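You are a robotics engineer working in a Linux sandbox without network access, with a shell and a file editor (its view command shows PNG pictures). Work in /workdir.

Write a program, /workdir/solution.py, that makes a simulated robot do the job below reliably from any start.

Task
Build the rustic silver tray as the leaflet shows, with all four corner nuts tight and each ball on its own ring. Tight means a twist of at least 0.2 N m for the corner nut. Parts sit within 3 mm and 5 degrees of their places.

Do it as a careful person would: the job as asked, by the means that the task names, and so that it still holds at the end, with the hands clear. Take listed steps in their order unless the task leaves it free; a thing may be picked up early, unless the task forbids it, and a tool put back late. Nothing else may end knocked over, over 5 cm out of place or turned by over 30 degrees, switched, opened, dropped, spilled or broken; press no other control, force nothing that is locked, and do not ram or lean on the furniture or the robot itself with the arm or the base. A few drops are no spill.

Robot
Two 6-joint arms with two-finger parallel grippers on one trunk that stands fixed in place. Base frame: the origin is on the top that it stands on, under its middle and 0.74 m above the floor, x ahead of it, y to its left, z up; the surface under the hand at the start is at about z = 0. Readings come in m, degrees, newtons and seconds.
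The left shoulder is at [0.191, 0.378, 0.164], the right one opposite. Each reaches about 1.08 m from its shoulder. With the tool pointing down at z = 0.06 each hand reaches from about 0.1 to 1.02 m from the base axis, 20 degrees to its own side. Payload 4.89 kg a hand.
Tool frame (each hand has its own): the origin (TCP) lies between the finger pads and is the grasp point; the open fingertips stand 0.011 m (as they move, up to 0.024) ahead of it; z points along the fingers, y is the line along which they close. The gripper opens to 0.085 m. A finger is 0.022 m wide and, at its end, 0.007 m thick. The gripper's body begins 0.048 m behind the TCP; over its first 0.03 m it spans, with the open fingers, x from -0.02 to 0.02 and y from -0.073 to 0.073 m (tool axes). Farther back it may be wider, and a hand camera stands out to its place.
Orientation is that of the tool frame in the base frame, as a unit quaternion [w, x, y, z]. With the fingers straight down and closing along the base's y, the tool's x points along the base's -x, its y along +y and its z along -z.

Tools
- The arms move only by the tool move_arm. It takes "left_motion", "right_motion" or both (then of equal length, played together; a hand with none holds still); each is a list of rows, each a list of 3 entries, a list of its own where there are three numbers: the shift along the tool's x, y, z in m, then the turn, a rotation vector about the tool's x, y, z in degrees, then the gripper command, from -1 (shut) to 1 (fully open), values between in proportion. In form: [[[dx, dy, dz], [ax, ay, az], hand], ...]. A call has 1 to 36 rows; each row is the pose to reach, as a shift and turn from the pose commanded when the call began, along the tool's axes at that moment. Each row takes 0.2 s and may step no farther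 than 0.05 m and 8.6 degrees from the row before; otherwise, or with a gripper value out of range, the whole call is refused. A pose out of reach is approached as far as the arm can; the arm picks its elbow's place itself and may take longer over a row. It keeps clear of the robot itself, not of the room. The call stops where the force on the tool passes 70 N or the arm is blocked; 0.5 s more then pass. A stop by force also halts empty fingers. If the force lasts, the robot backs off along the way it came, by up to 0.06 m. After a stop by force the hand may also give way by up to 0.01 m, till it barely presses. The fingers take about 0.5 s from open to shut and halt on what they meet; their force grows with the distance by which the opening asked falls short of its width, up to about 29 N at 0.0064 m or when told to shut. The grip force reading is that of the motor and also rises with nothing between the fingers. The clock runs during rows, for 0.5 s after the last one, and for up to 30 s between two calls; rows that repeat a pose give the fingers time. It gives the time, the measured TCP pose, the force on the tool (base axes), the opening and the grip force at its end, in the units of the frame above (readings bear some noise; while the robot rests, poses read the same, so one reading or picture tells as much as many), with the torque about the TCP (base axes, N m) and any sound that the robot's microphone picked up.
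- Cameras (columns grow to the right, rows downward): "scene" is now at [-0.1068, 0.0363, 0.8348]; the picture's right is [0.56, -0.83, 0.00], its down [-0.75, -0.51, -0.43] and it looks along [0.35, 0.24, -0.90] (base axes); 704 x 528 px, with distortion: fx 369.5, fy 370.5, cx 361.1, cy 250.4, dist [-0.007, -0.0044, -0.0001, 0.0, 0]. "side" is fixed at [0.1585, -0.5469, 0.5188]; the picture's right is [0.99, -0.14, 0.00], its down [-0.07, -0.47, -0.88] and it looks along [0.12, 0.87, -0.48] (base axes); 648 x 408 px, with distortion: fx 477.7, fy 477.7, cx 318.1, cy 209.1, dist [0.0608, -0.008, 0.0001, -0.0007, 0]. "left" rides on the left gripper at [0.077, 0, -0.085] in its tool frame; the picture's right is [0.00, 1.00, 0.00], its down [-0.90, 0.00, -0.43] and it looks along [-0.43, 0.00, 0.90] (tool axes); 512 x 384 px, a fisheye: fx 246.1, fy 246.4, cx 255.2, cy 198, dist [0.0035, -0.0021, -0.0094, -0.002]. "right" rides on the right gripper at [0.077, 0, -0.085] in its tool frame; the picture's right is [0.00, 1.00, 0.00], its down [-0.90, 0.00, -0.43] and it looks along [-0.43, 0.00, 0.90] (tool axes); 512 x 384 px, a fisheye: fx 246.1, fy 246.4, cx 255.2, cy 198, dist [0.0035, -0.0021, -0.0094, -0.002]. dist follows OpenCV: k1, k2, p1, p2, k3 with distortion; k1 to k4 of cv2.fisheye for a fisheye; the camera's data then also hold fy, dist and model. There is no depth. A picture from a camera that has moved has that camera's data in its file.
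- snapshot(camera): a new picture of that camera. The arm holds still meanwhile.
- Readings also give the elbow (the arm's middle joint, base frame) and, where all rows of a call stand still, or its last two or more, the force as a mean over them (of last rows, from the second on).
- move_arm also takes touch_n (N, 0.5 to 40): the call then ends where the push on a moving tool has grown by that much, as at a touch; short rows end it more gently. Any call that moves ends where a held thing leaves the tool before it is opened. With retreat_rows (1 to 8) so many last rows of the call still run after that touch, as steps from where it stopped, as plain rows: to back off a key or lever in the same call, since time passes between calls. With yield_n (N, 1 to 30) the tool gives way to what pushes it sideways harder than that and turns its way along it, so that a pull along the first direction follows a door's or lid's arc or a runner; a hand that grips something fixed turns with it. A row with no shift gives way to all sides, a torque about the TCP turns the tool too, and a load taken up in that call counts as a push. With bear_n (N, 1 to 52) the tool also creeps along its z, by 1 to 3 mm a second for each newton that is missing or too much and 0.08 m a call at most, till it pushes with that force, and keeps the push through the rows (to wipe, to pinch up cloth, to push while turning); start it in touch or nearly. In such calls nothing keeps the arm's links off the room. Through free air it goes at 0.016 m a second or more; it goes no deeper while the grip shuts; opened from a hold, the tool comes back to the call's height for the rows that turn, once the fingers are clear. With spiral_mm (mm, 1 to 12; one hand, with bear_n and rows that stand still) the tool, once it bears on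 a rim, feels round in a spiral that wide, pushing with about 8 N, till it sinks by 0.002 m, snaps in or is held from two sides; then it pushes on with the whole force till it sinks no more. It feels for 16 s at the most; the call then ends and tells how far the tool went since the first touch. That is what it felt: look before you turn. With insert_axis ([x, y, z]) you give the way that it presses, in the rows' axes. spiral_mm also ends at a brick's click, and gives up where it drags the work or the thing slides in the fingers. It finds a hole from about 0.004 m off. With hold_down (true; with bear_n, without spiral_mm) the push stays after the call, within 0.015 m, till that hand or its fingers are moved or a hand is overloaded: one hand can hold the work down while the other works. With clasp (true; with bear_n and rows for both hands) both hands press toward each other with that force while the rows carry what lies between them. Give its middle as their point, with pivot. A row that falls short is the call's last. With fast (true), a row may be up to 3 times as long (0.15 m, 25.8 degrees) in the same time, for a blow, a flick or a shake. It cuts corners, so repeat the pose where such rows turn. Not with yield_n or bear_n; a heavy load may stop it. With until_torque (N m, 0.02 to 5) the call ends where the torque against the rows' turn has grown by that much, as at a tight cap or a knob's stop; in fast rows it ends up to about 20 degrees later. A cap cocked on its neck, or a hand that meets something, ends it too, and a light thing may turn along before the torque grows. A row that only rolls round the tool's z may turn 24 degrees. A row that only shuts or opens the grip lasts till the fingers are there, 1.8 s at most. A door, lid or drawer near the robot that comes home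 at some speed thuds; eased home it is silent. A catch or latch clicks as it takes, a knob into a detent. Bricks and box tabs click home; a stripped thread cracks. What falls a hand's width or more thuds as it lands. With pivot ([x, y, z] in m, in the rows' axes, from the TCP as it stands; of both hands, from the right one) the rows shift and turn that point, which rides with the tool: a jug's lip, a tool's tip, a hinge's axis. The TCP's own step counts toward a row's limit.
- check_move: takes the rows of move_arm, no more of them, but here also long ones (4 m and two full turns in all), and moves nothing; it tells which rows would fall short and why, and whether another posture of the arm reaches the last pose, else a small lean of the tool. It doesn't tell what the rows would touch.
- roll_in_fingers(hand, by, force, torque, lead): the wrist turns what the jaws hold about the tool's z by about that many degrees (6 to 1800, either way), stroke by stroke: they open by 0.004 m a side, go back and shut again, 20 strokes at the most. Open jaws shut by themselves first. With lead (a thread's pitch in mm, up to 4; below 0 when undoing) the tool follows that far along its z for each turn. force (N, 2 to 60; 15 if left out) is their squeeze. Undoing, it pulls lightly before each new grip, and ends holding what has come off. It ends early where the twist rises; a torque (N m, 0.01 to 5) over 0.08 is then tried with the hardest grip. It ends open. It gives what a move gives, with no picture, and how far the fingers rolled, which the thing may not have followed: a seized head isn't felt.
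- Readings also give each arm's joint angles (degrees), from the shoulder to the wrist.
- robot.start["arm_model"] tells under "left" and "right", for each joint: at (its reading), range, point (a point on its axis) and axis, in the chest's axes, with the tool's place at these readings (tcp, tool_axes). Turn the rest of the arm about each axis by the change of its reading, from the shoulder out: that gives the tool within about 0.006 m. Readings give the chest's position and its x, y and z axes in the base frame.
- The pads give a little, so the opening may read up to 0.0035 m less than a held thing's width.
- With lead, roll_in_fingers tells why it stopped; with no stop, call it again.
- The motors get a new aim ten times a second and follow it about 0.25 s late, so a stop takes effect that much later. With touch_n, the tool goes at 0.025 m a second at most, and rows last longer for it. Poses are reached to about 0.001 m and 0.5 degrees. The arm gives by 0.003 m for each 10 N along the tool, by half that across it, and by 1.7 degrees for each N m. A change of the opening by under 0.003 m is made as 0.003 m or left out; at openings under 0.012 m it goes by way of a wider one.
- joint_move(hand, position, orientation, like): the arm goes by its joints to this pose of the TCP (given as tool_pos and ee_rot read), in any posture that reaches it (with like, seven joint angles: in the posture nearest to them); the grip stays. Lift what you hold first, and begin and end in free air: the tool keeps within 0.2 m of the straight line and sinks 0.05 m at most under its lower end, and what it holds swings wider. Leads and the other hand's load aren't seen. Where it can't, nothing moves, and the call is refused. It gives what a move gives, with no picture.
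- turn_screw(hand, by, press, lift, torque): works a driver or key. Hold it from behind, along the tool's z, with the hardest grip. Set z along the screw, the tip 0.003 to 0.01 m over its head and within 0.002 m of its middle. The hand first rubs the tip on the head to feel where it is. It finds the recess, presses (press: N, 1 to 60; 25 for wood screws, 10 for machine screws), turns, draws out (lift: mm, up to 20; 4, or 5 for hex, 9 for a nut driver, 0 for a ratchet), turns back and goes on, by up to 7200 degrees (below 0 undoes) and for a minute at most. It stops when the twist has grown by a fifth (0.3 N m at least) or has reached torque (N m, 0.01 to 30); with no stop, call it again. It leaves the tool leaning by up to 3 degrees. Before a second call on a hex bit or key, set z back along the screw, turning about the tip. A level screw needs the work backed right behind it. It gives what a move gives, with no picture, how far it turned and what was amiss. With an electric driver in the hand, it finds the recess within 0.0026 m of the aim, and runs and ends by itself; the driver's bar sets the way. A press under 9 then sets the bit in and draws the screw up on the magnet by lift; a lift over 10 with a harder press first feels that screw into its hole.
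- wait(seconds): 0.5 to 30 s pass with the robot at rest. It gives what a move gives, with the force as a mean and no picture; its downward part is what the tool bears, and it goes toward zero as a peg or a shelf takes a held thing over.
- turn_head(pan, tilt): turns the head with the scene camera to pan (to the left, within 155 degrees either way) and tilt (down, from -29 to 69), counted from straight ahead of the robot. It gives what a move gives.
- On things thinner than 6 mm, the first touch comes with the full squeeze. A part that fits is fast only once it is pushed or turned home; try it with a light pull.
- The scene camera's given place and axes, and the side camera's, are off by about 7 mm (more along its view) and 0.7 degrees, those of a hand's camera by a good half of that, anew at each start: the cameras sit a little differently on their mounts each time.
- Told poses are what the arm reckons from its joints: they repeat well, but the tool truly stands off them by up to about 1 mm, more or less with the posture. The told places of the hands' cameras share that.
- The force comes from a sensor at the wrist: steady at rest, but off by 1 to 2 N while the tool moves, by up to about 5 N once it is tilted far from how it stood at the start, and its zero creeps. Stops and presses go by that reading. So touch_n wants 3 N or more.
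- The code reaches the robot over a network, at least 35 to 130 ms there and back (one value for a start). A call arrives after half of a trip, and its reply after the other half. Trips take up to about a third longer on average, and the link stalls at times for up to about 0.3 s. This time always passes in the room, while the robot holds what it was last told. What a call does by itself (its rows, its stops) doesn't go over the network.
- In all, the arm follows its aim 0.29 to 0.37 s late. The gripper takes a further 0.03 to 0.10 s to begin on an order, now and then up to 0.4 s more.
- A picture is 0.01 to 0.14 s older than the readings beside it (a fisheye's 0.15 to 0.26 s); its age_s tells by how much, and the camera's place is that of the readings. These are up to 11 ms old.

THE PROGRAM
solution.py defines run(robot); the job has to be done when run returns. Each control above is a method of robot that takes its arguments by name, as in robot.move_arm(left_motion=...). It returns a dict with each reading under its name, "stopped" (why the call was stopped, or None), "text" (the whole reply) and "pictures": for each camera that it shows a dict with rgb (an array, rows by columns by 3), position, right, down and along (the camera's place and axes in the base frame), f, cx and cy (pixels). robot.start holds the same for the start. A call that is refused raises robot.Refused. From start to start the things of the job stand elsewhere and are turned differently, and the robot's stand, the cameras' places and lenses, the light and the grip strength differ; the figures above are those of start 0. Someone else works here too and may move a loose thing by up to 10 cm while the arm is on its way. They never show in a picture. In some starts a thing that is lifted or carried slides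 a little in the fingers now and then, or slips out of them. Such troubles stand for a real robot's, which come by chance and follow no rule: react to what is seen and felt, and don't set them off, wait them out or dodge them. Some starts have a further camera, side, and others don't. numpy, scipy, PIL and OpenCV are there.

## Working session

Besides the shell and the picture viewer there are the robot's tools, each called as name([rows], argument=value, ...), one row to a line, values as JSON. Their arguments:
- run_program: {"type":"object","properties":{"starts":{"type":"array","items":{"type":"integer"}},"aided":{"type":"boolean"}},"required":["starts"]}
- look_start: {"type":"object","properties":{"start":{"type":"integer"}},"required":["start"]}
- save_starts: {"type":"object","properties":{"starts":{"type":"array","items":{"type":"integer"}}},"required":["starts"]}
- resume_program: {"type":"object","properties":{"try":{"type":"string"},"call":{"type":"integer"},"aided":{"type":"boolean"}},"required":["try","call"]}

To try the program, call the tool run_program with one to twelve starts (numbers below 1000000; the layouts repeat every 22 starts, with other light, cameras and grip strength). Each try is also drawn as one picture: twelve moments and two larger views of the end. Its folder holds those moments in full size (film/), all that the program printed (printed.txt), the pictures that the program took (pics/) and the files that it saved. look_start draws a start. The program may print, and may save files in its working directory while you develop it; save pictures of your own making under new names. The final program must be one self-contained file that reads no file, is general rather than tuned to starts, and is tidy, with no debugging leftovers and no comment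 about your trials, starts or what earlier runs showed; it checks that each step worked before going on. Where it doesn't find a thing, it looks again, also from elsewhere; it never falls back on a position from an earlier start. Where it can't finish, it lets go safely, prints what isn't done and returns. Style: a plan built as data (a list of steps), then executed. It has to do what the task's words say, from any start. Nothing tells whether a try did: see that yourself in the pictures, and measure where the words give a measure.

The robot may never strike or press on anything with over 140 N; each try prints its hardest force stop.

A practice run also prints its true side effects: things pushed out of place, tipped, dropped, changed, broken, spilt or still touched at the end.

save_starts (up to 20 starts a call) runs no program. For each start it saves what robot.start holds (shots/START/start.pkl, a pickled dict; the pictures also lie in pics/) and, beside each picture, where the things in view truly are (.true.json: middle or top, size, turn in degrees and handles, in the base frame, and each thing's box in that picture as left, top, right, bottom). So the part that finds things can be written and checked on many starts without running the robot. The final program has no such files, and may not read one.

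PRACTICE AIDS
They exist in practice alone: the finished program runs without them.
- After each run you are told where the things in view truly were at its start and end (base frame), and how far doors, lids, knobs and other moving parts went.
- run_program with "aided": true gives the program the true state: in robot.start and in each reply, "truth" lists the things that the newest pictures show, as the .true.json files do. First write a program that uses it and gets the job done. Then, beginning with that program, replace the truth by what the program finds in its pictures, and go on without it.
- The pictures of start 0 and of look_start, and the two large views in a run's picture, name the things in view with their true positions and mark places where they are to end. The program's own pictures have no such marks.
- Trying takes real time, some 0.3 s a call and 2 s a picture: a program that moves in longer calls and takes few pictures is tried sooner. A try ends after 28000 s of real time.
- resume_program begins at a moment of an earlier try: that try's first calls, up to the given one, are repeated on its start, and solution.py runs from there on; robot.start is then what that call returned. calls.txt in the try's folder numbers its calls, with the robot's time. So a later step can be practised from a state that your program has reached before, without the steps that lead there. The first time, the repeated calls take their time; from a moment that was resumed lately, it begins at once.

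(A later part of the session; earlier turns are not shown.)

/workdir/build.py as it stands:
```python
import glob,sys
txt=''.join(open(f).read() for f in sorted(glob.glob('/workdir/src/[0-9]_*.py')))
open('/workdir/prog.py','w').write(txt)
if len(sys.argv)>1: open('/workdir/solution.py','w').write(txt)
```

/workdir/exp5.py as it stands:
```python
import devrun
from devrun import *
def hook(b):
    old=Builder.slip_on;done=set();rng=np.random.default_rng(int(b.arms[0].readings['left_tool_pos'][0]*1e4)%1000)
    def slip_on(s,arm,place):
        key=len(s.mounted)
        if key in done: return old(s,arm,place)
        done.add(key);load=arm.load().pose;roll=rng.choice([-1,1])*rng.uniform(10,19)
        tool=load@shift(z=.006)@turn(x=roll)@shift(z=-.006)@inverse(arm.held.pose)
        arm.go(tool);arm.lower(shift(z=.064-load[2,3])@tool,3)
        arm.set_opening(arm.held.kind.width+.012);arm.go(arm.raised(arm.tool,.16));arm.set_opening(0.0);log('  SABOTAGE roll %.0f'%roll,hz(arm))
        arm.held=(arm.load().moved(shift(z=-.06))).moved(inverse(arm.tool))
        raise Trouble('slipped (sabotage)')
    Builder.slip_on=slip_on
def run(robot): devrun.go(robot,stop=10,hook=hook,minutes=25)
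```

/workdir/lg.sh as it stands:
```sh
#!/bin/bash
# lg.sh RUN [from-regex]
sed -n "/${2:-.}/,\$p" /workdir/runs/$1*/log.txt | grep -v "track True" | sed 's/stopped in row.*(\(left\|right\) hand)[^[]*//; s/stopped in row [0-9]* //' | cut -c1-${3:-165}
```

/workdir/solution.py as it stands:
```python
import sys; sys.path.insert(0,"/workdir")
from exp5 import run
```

View /workdir/runs/065_start102/film.png

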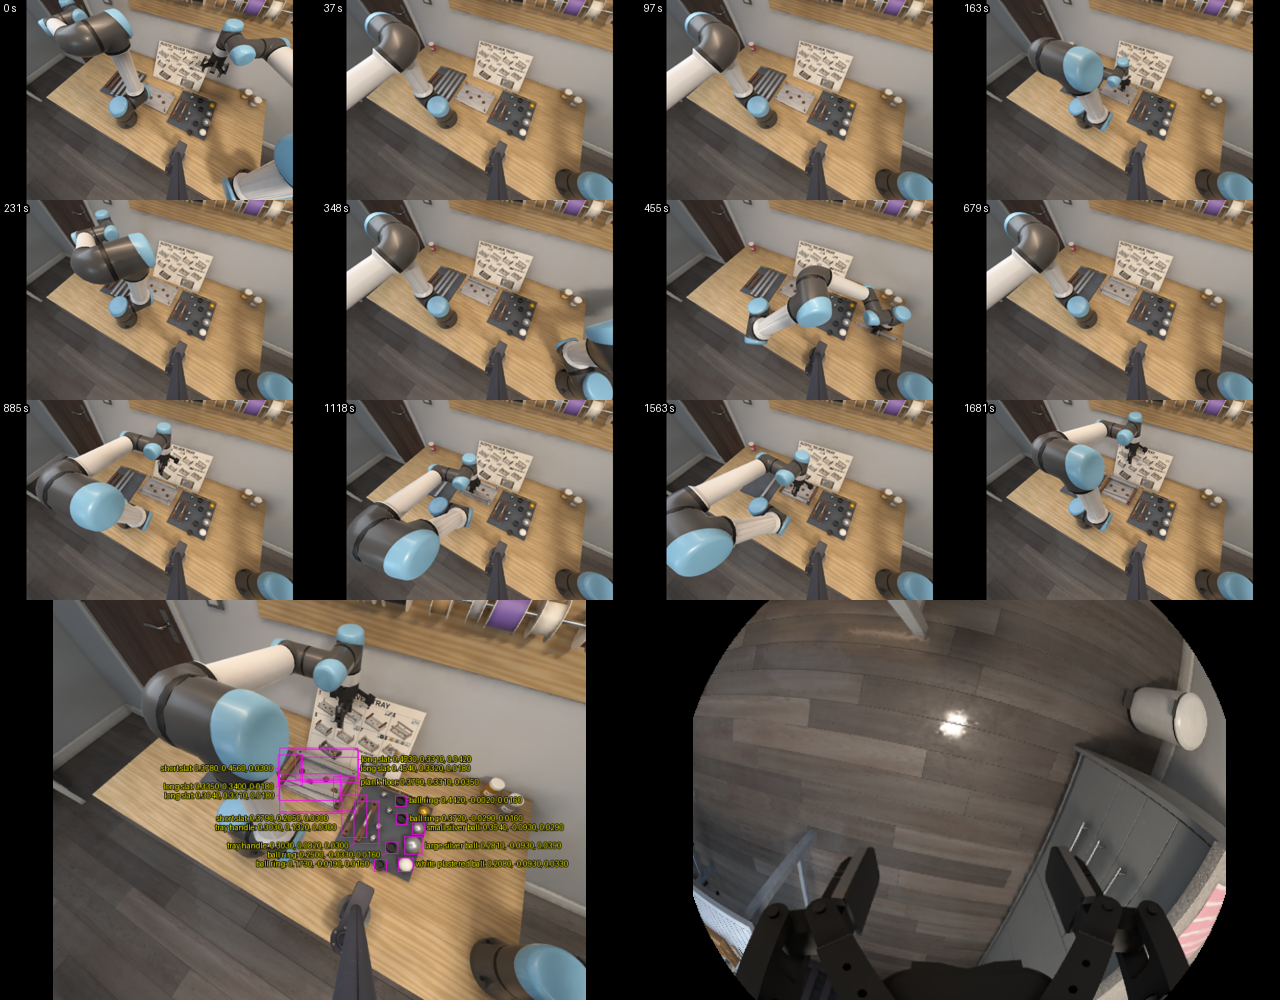

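```bash
cd /workdir && sed -n 19,30p runs/065_start102/log.txt | cut -c1-400; sed -n 50,64p runs/065_start102/calls.txt | cut -c1-260; ./lg.sh 065_start102 "step 6" 170 | tail -22
```

```text
[49]   track True 1 (378.0,328.1,0.0 y-90.34 t0.0) 0.94
[49]   find_tray (378.0,328.1,0.0 y-90.34 t0.0) 0.94
[49] path 1 (378.0,328.1,0.0 y-90.34 t0.0) (378.0,328.1,0.0 y-90.34 t0.0) strain 1.08 -> 1.08
[49] ## done: lay the floor within reach
[49] == step 2 layer 1: long slat 1 clock 169.8 real 118
[49] choose long slat left cost 1.94 (307.8,616.4,8.2 y3.22 t0.2) tool (277.8,614.7,33.8 y3.22 t0.2) -> (452.8,297.6,37.7 y89.66 t0.0)
[53]   examine True (308.5,616.8,9.3 y3.23 t2.2) 0.96
[58]   STOP stopped in row 5 (left hand): the held thing left the tool; the commanded pose is now the measured one
[58] ## layer 1: long slat 1: the left arm did not get to [0.28 0.61 0.09]: stopped in row 5 (left hand): the held thing left the tool; the commanded pose is now the measured one
[67]   note long slat(313.9,524.4,8.3 y3.30 t1.2)0.96 long slat(306.0,662.0,8.6 y3.40 t0.2)0.95 long slat(304.7,618.7,8.5 y2.28 t0.2)0.95 long slat(311.3,570.2,8.4 y3.36 t0.9)0.94 short slat(288.3,707.0,8.5 y3.48 t0.8)0.92 short slat(285.7,752.6,8.7 y3.41 t1.6)0.87
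[67]   looked round long slat [309. 617.] missing False TILTED 
[68]   searched long slat missing False
50 175.1 s move_arm
51 175.1 s snapshot
52 176.9 s move_arm
53 177.0 s snapshot
54 179.5 s move_arm
55 181.4 s move_arm
56 183.7 s move_arm
57 185.3 s move_arm
58 186.5 s move_arm
59 188.2 s move_arm
60 191.4 s move_arm
61 191.5 s snapshot
62 193.7 s move_arm
63 193.8 s snapshot
64 197.6 s move_arm
[527] == step 6 layer 3: long slat 1 clock 1519.5 real 1302
[535]   note long slat(309.6,570.7,9.5 y3.63 t0.1)0.94 toppled long slat(323.3,301.4,29.6 y-83.84 t13.6)0.56 toppled long slat(340.3,366.3,42.6 y-86.25 t14.3)0.56
[535]   looked round long slat [420. 452.] missing False TILTED long slat(336,340,18 y94.0 t180)
[535]   searched long slat missing False
[535] choose long slat left cost 9.64 (323.3,301.4,29.6 y-83.84 t13.6) tool (336.2,241.6,70.7 y96.75 t9.2) RELAY toppled long slat (371.8,637.9,38.9 y-176.77 t46.2)
[547]   note 
[547]   looked round long slat [323. 301.] missing True TILTED long slat(336,340,18 y94.0 t180)
[547]   examine False (323.3,301.4,29.6 y-83.84 t13.6) 0.56
[547] choose long slat left cost 1.45 (309.6,570.7,9.5 y3.63 t0.1) tool (279.7,568.8,35.3 y3.63 t0.1) -> (453.8,301.3,61.7 y90.06 t0.0)
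[551]   examine True (309.4,571.2,8.5 y3.58 t1.3) 0.97
[556]   held [-30.12   0.97  25.86  -0.    -0.     0.08] 0.88 gap 0.0218 TRUE-est [-1.3 -0.9  0.8] tilt 0
[556]   carry 0.13
[558]   held [-30.12   0.97  25.86  -0.    -0.     0.08] 0.88 gap 0.0218 TRUE-est [-0.6 -1.4  4.1] tilt 3
[560]   held [-30.12   0.97  25.86  -0.    -0.     0.08] 0.88 gap 0.0218 TRUE-est [-0.4 -1.4  4.1] tilt 4
[560]   misfit 0.49 line_up 0.88 [-0.21  0.02 41.12 -0.08 -0.24  0.19]
[565]   SABOTAGE roll -10 held z 134.8
[565] ## layer 3: long slat 1: slipped (sabotage)
[574]   note toppled long slat(451.7,332.1,27.5 y-89.74 t10.7)0.67
[574]   looked round long slat [452. 331.] missing True TILTED long slat(335,340,18 y94.0 t180)
```

```bash
cd /workdir && cat src/3_arm.py; sed -n 262,308p src/6_skills.py
```

```text
# ---------------------------------------------------------------- the arms

SIDES = {'left': 1, 'right': -1}
DOWN = turn(y=180)
SHOULDER_HEIGHT, UPPER_ARM, FOREARM, ARM_LENGTH = 0.164, 0.425, 0.392, 0.8165
WRIST_ASIDE, WRIST_AHEAD, HAND_LENGTH = 0.134, 0.1, 0.242
SHOULDER_SWEEP = 0.19
CAMERA_PLACE = [0.077, 0.0, -0.085]
FULL_GAP = 0.085
STILL_ROWS = 3


class Trouble(Exception):
    """A step did not go as planned; the message says how."""


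class Arm:
    """One arm with its gripper and camera. The readings are shared between the two arms."""

    def __init__(self, robot, hand, readings):
        self.robot, self.hand, self.readings = robot, hand, readings
        self.side = SIDES[hand]
        self.base = np.array(robot.start['arm_model'][hand]['point'][0][:2])
        self.mount = np.zeros(6)
        self.opening = FULL_GAP
        self.held = None
        self.aim = None
        self.free_weight = 0.0
        self.mishaps = []

    @property
    def tool(self):
        w, x, y, z = self.readings[self.hand + '_ee_rot']
        pose = shift(*self.readings[self.hand + '_tool_pos'])
        pose[:3, :3] = Rotation.from_quat([x, y, z, w]).as_matrix()
        return pose

    @property
    def gap(self):
        return self.readings[self.hand + '_finger_gap']

    @property
    def torque(self):
        """The torque about the upright with which the hand is turning something clockwise."""
        return self.readings[self.hand + '_moment'][2]

    @property
    def weight(self):
        return -self.readings[self.hand + '_wrist_force'][2]

    def load(self):
        """The held part, in the base frame."""
        return self.held.moved(self.tool)

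    def heading(self, point):
        """The direction of the arm's plane when the wrist stands over this point."""
        x, y = point[:2] - self.base
        return np.degrees(np.arctan2(y, x) + self.side * np.arcsin(min(1.0, WRIST_ASIDE / np.hypot(x, y))))

    def posture(self, tool):
        """For a tool pose: the heading, how far out and up from the shoulder the forearm ends, and the wrist's roll."""
        wrist = tool[:3, 3] - HAND_LENGTH * tool[:3, 2]
        heading = self.heading(wrist)
        ahead, aside = turn(z=heading)[:3, :2].T
        link = unit(np.cross(tool[:3, 2], aside))
        end = wrist - WRIST_AHEAD * link - [*self.base, SHOULDER_HEIGHT]
        roll = np.degrees(np.arctan2(-link @ tool[:3, 1], -link @ tool[:3, 0]))
        return heading, end @ ahead, end[2], roll

    def leeway(self, tool):
        """How far a pose is from the limits of reach and roll, the own shoulder, the mast and the other arm."""
        heading, out, up, roll = self.posture(tool)
        span = np.hypot(out, up)
        bend = np.arccos(np.clip((UPPER_ARM ** 2 + span ** 2 - FOREARM ** 2) / (2 * UPPER_ARM * span), -1, 1))
        rise = np.arctan2(up, out) + bend
        elbow = self.base + turn(z=heading)[:2, :2] @ [UPPER_ARM * np.cos(rise), -self.side * WRIST_ASIDE]
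        flange, tip, camera = apply(tool, [[0, 0, -0.2], [0, 0, 0], CAMERA_PLACE])[:, :2]
        nearest = np.interp(tool[2, 3], [0.035, 0.085], [0.247, 0.226]) + 0.0005 * tilt_of(tool)
        other_base = self.base * [1, -1]
        return min(ARM_LENGTH - span,
                   up + SHOULDER_HEIGHT - 0.14,
                   (171 - abs(roll)) / 1000,
                   np.linalg.norm(flange - self.base) - nearest,
                   np.linalg.norm(elbow) - 0.072,
                   min(np.linalg.norm(tip), np.linalg.norm(flange)) - 0.1,
                   min(np.linalg.norm(tip - other_base), np.linalg.norm(flange - other_base)) - 0.145,
                   np.linalg.norm(camera - other_base) - 0.1)

    def room(self, tool, points):
        """How far points that the tool carries stay from the mast and the shoulders, seen from above."""
        shoulder = self.base + turn(z=self.posture(tool)[0])[:2, :2] @ [0, -self.side * WRIST_ASIDE]
        columns = [(self.base, 0.11), (shoulder, 0.12),
                   (self.base * [1, -1], SHOULDER_SWEEP + 0.02), (np.zeros(2), 0.09)]
        return min(np.linalg.norm(points[:, :2] - middle, axis=1).min() - radius for middle, radius in columns)

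    def raised(self, tool, height):
        """The pose moved straight up or down to the height, or as high as the arm reaches."""
        _, out, up, _ = self.posture(tool)
        room = np.sqrt(max((ARM_LENGTH - 0.002) ** 2 - out ** 2, 0.0)) - up
        return shift(z=min(height - tool[2, 3], room)) @ tool

    def play(self, path, openings=None, **options):
        """Moves through these poses, one row each. Returns why it stopped, or None."""
        start, self.aim = self.tool, path[-1]
        openings = [self.opening] * len(path) if openings is None else openings
        for first in range(0, len(path), 36):
            steps = [untwist(inverse(start) @ pose) for pose in path[first:first + 36]]
            rows = [[step[:3].tolist(), step[3:].tolist(), 2 * opening / FULL_GAP - 1]
                    for step, opening in zip(steps, openings[first:])]
            try:
                self.readings.update(self.robot.move_arm(**{self.hand + '_motion': rows}, **options))
            except self.robot.Refused as refusal:
                raise Trouble(f'a move of the {self.hand} arm was refused: {refusal}') from refusal
            start, self.opening = path[first + len(rows) - 1], openings[first + len(rows) - 1]
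            if self.readings['stopped']:
                break
        return self.readings['stopped']

    def follow(self, path):
        """Moves through free air and comes to rest."""
        stopped = self.play(path + [path[-1]] * STILL_ROWS)
        miss = untwist(inverse(self.tool) @ path[-1])
        if stopped or np.linalg.norm(miss[:3]) > 0.02 or np.linalg.norm(miss[3:]) > 4:
            reason = stopped or 'it fell short'
            raise Trouble(f'the {self.hand} arm did not get to {path[-1][:3, 3].round(3)}: {reason}')

    def go(self, goal):
        self.follow(line(self.tool, goal))

    def swing(self, goal, height):
        """The way from above the tool to above a goal: round the arm's base, and no farther ahead than its ends."""
        ends = [self.raised(pose, max(height, pose[2, 3])) for pose in (self.tool, goal)]
        ahead = max(ends[0][0, 3], ends[1][0, 3], self.base[0] + 0.33) - self.base[0]

        def polar(pose):
            x, y = pose[:2, 3] - self.base
            lean = untwist(inverse(turn(z=yaw_of(pose)) @ DOWN) @ pose)[3:]
            roll = self.posture(pose)[3]
            return np.r_[np.arctan2(y, x), np.hypot(x, y), max(height, pose[2, 3]),
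                         roll + wrap(yaw_of(pose) - self.heading(pose[:3, 3]) - roll), lean]

        first, last = polar(ends[0]), polar(ends[1])

        def between(share):
            bearing, radius, z, roll, *lean = first + (last - first) * share
            wide = min(0.33, min(first[1], last[1]) + 0.2 * abs(last[0] - first[0]) + 0.001 * abs(last[3] - first[3]))
            radius += max(0.0, wide - radius) * min(1.0, 4 * share, 4 - 4 * share)
            radius = min(radius, ahead / max(np.cos(bearing), 1e-3))
            point = self.base + radius * np.array([np.cos(bearing), np.sin(bearing)])
            return self.raised(shift(*point, z) @ turn(z=roll + self.heading(point)) @ DOWN @ turn(*lean), z)

        return [between(share) for share in np.linspace(0, 1, 121)]

    def travel(self, goal, height=0.2):
        """Rises, swings over to the goal, and comes down."""
        swing = self.swing(goal, height)
        self.follow(thin(line(self.tool, swing[0], 0.01) + swing + line(swing[-1], goal, 0.01), self.tool))

    def settle(self, goal, within, points=((0, 0, 0),)):
        """Brings these points of the tool closely to where the goal has them, coming in from a little above."""
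        for _ in range(4):
            if np.linalg.norm((apply(self.tool, points) - apply(goal, points)) * [1, 1, 0.3], axis=1).max() < within:
                break
            detour = shift(z=0.006) @ goal
            self.follow(line(self.tool, detour) + [detour, goal])

    def lower(self, goal, touch=4.0):
        """Moves slowly to the pose, but stops at a touch. Returns whether it touched."""
        return bool(self.play(line(self.tool, goal, 0.004) + [goal], touch_n=touch))

    def bear_down(self, path):
        """Presses lightly downward while the hand moves through these poses."""
        self.play(path, bear_n=4, insert_axis=(-self.tool[2, :3]).tolist())

    def feel_round(self):
        """Bears down while the hand goes round in shrinking circles."""
        radii = np.linspace(0.0025, 0, 24)
        self.bear_down([shift(*turn(z=60 * k)[:2, 0] * radius) @ self.tool for k, radius in enumerate(radii)])

    def is_anchored(self):
        """Pulls lightly. Returns whether the thing in the fingers is fast to the tray, and if so goes down again."""
        low = self.tool
        self.go(shift(z=0.008) @ low)
        anchored = self.weight > self.free_weight + 2.0
        if anchored:
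            self.lower(low)
        return anchored

    def set_opening(self, opening):
        self.play([self.tool] * 3, [opening] * 3)

    def park(self):
        """Turns the arm to the back, so that its shoulder leaves the bench to the other arm."""
        point = self.base + 0.48 * turn(z=150 * self.side)[:2, 0]
        goal = shift(*point, 0.3) @ turn(z=self.heading(point)) @ DOWN
        if apart(self.tool, goal) > 0.03:
            self.travel(goal, 0.3)

    def look(self):
        self.free_weight = self.weight
        picture = self.robot.snapshot(camera=self.hand)['pictures'][self.hand]
        return View(picture, self.tool, self.gap, self.mount)


def line(start, goal, stride=0.04):
    """The poses of a straight move, in steps that one row may take."""
    change = untwist(inverse(start) @ goal)
    count = int(max(np.linalg.norm(change[:3]) / stride, np.linalg.norm(change[3:]) / 8)) + 1
    return [start @ twist(change * k / count) for k in range(1, count + 1)]


def thin(path, start):
    """The fewest of a path's closely spaced poses that rows can follow."""
    kept = [start]
    for pose, following in zip(path, path[1:]):
        step = untwist(inverse(kept[-1]) @ following)
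        if np.linalg.norm(step[:3]) > 0.045 or np.linalg.norm(step[3:]) > 8:
            kept += line(kept[-1], pose, 0.046)
    return kept[1:] + line(kept[-1], path[-1], 0.046)
            raise Trouble(f'the {kind.name} lies far off its place in the fingers')
        return view.without([thing])

    def carry(self, arm, goal):
        """Takes the held part to a pose of the tool, no higher than the things on the way require."""
        obstacles, load = self.obstacles(), apply(arm.held.pose, spine(arm.held.kind))
        points = np.vstack([load, hand_points(arm.held.kind.width)])

        def clear(tool):
            return (obstacles.distance(apply(tool, points)) > 0.02 and obstacles.distance(apply(tool, load)) > 0.035
                    and (arm.held.kind.length < 0.1 or arm.room(tool, apply(tool, load)) > 0))

        heights = (height for height in (0.13, 0.16, 0.2) if all(map(clear, arm.swing(goal, height)[::3])))
        arm.travel(goal, next(heights, 0.3))

    def line_up(self, arm, place):
        """Brings the held part over its place, just above the height of the posts, as the camera sees both."""
        kind = arm.held.kind

        def goal(height=LINE_UP_HEIGHT):
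            return shift(z=height - place[2, 3]) @ self.tray.pose @ place @ inverse(arm.held.pose)

        overhead = 0.125 if any(thing.kind is HANDLE for thing in self.mounted) else 0.1
        self.carry(arm, arm.raised(goal(), goal(overhead)[2, 3]))
        views = [self.inspect(arm)]
        if not self.track(views):
            views = [self.find_tray(arm)]
        if apart(arm.tool, goal()) > 0.005 or arm.tool[2, 3] > goal(overhead)[2, 3] + 0.02:
            self.carry(arm, arm.raised(goal(), goal(overhead)[2, 3]))
        for _ in range(4):
            if arm.leeway(goal()) < -0.005:
                raise Trouble(f'the place of the {kind.name} is out of reach')
            arm.settle(goal(), TOLERANCE[kind.shape], apply(arm.held.pose, anchors(kind)))
            self.track(views + [self.inspect(arm)])
            if misfit(arm.load(), self.tray.pose @ place) < 1.2 * TOLERANCE[kind.shape]:
                break

    def let_go(self, arm):
        """Opens the fingers and rises. Returns the part as it was left."""
        thing = arm.load()
        arm.set_opening(opening_to_leave(thing.kind))
        arm.held = None
        if thing.kind.upright:
            arm.go(arm.tool @ shift(z=-0.04))
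        arm.go(arm.raised(arm.tool, HOVER_HEIGHT + 0.02))
        return thing
```

```bash
cd /workdir && python3 build.py 1 && cp solution.py final_d.py && python3 -m pyflakes solution.py; awk 'length>120' solution.py | wc -l; grep -n "open(\|import " solution.py
```

```text
0
6:import copy
7:import functools
8:import itertools
9:from dataclasses import dataclass, replace
11:import cv2
12:import numpy as np
13:from scipy import fft, ndimage
14:from scipy.spatial.transform import Rotation
python3.13: No module named pyflakes
```

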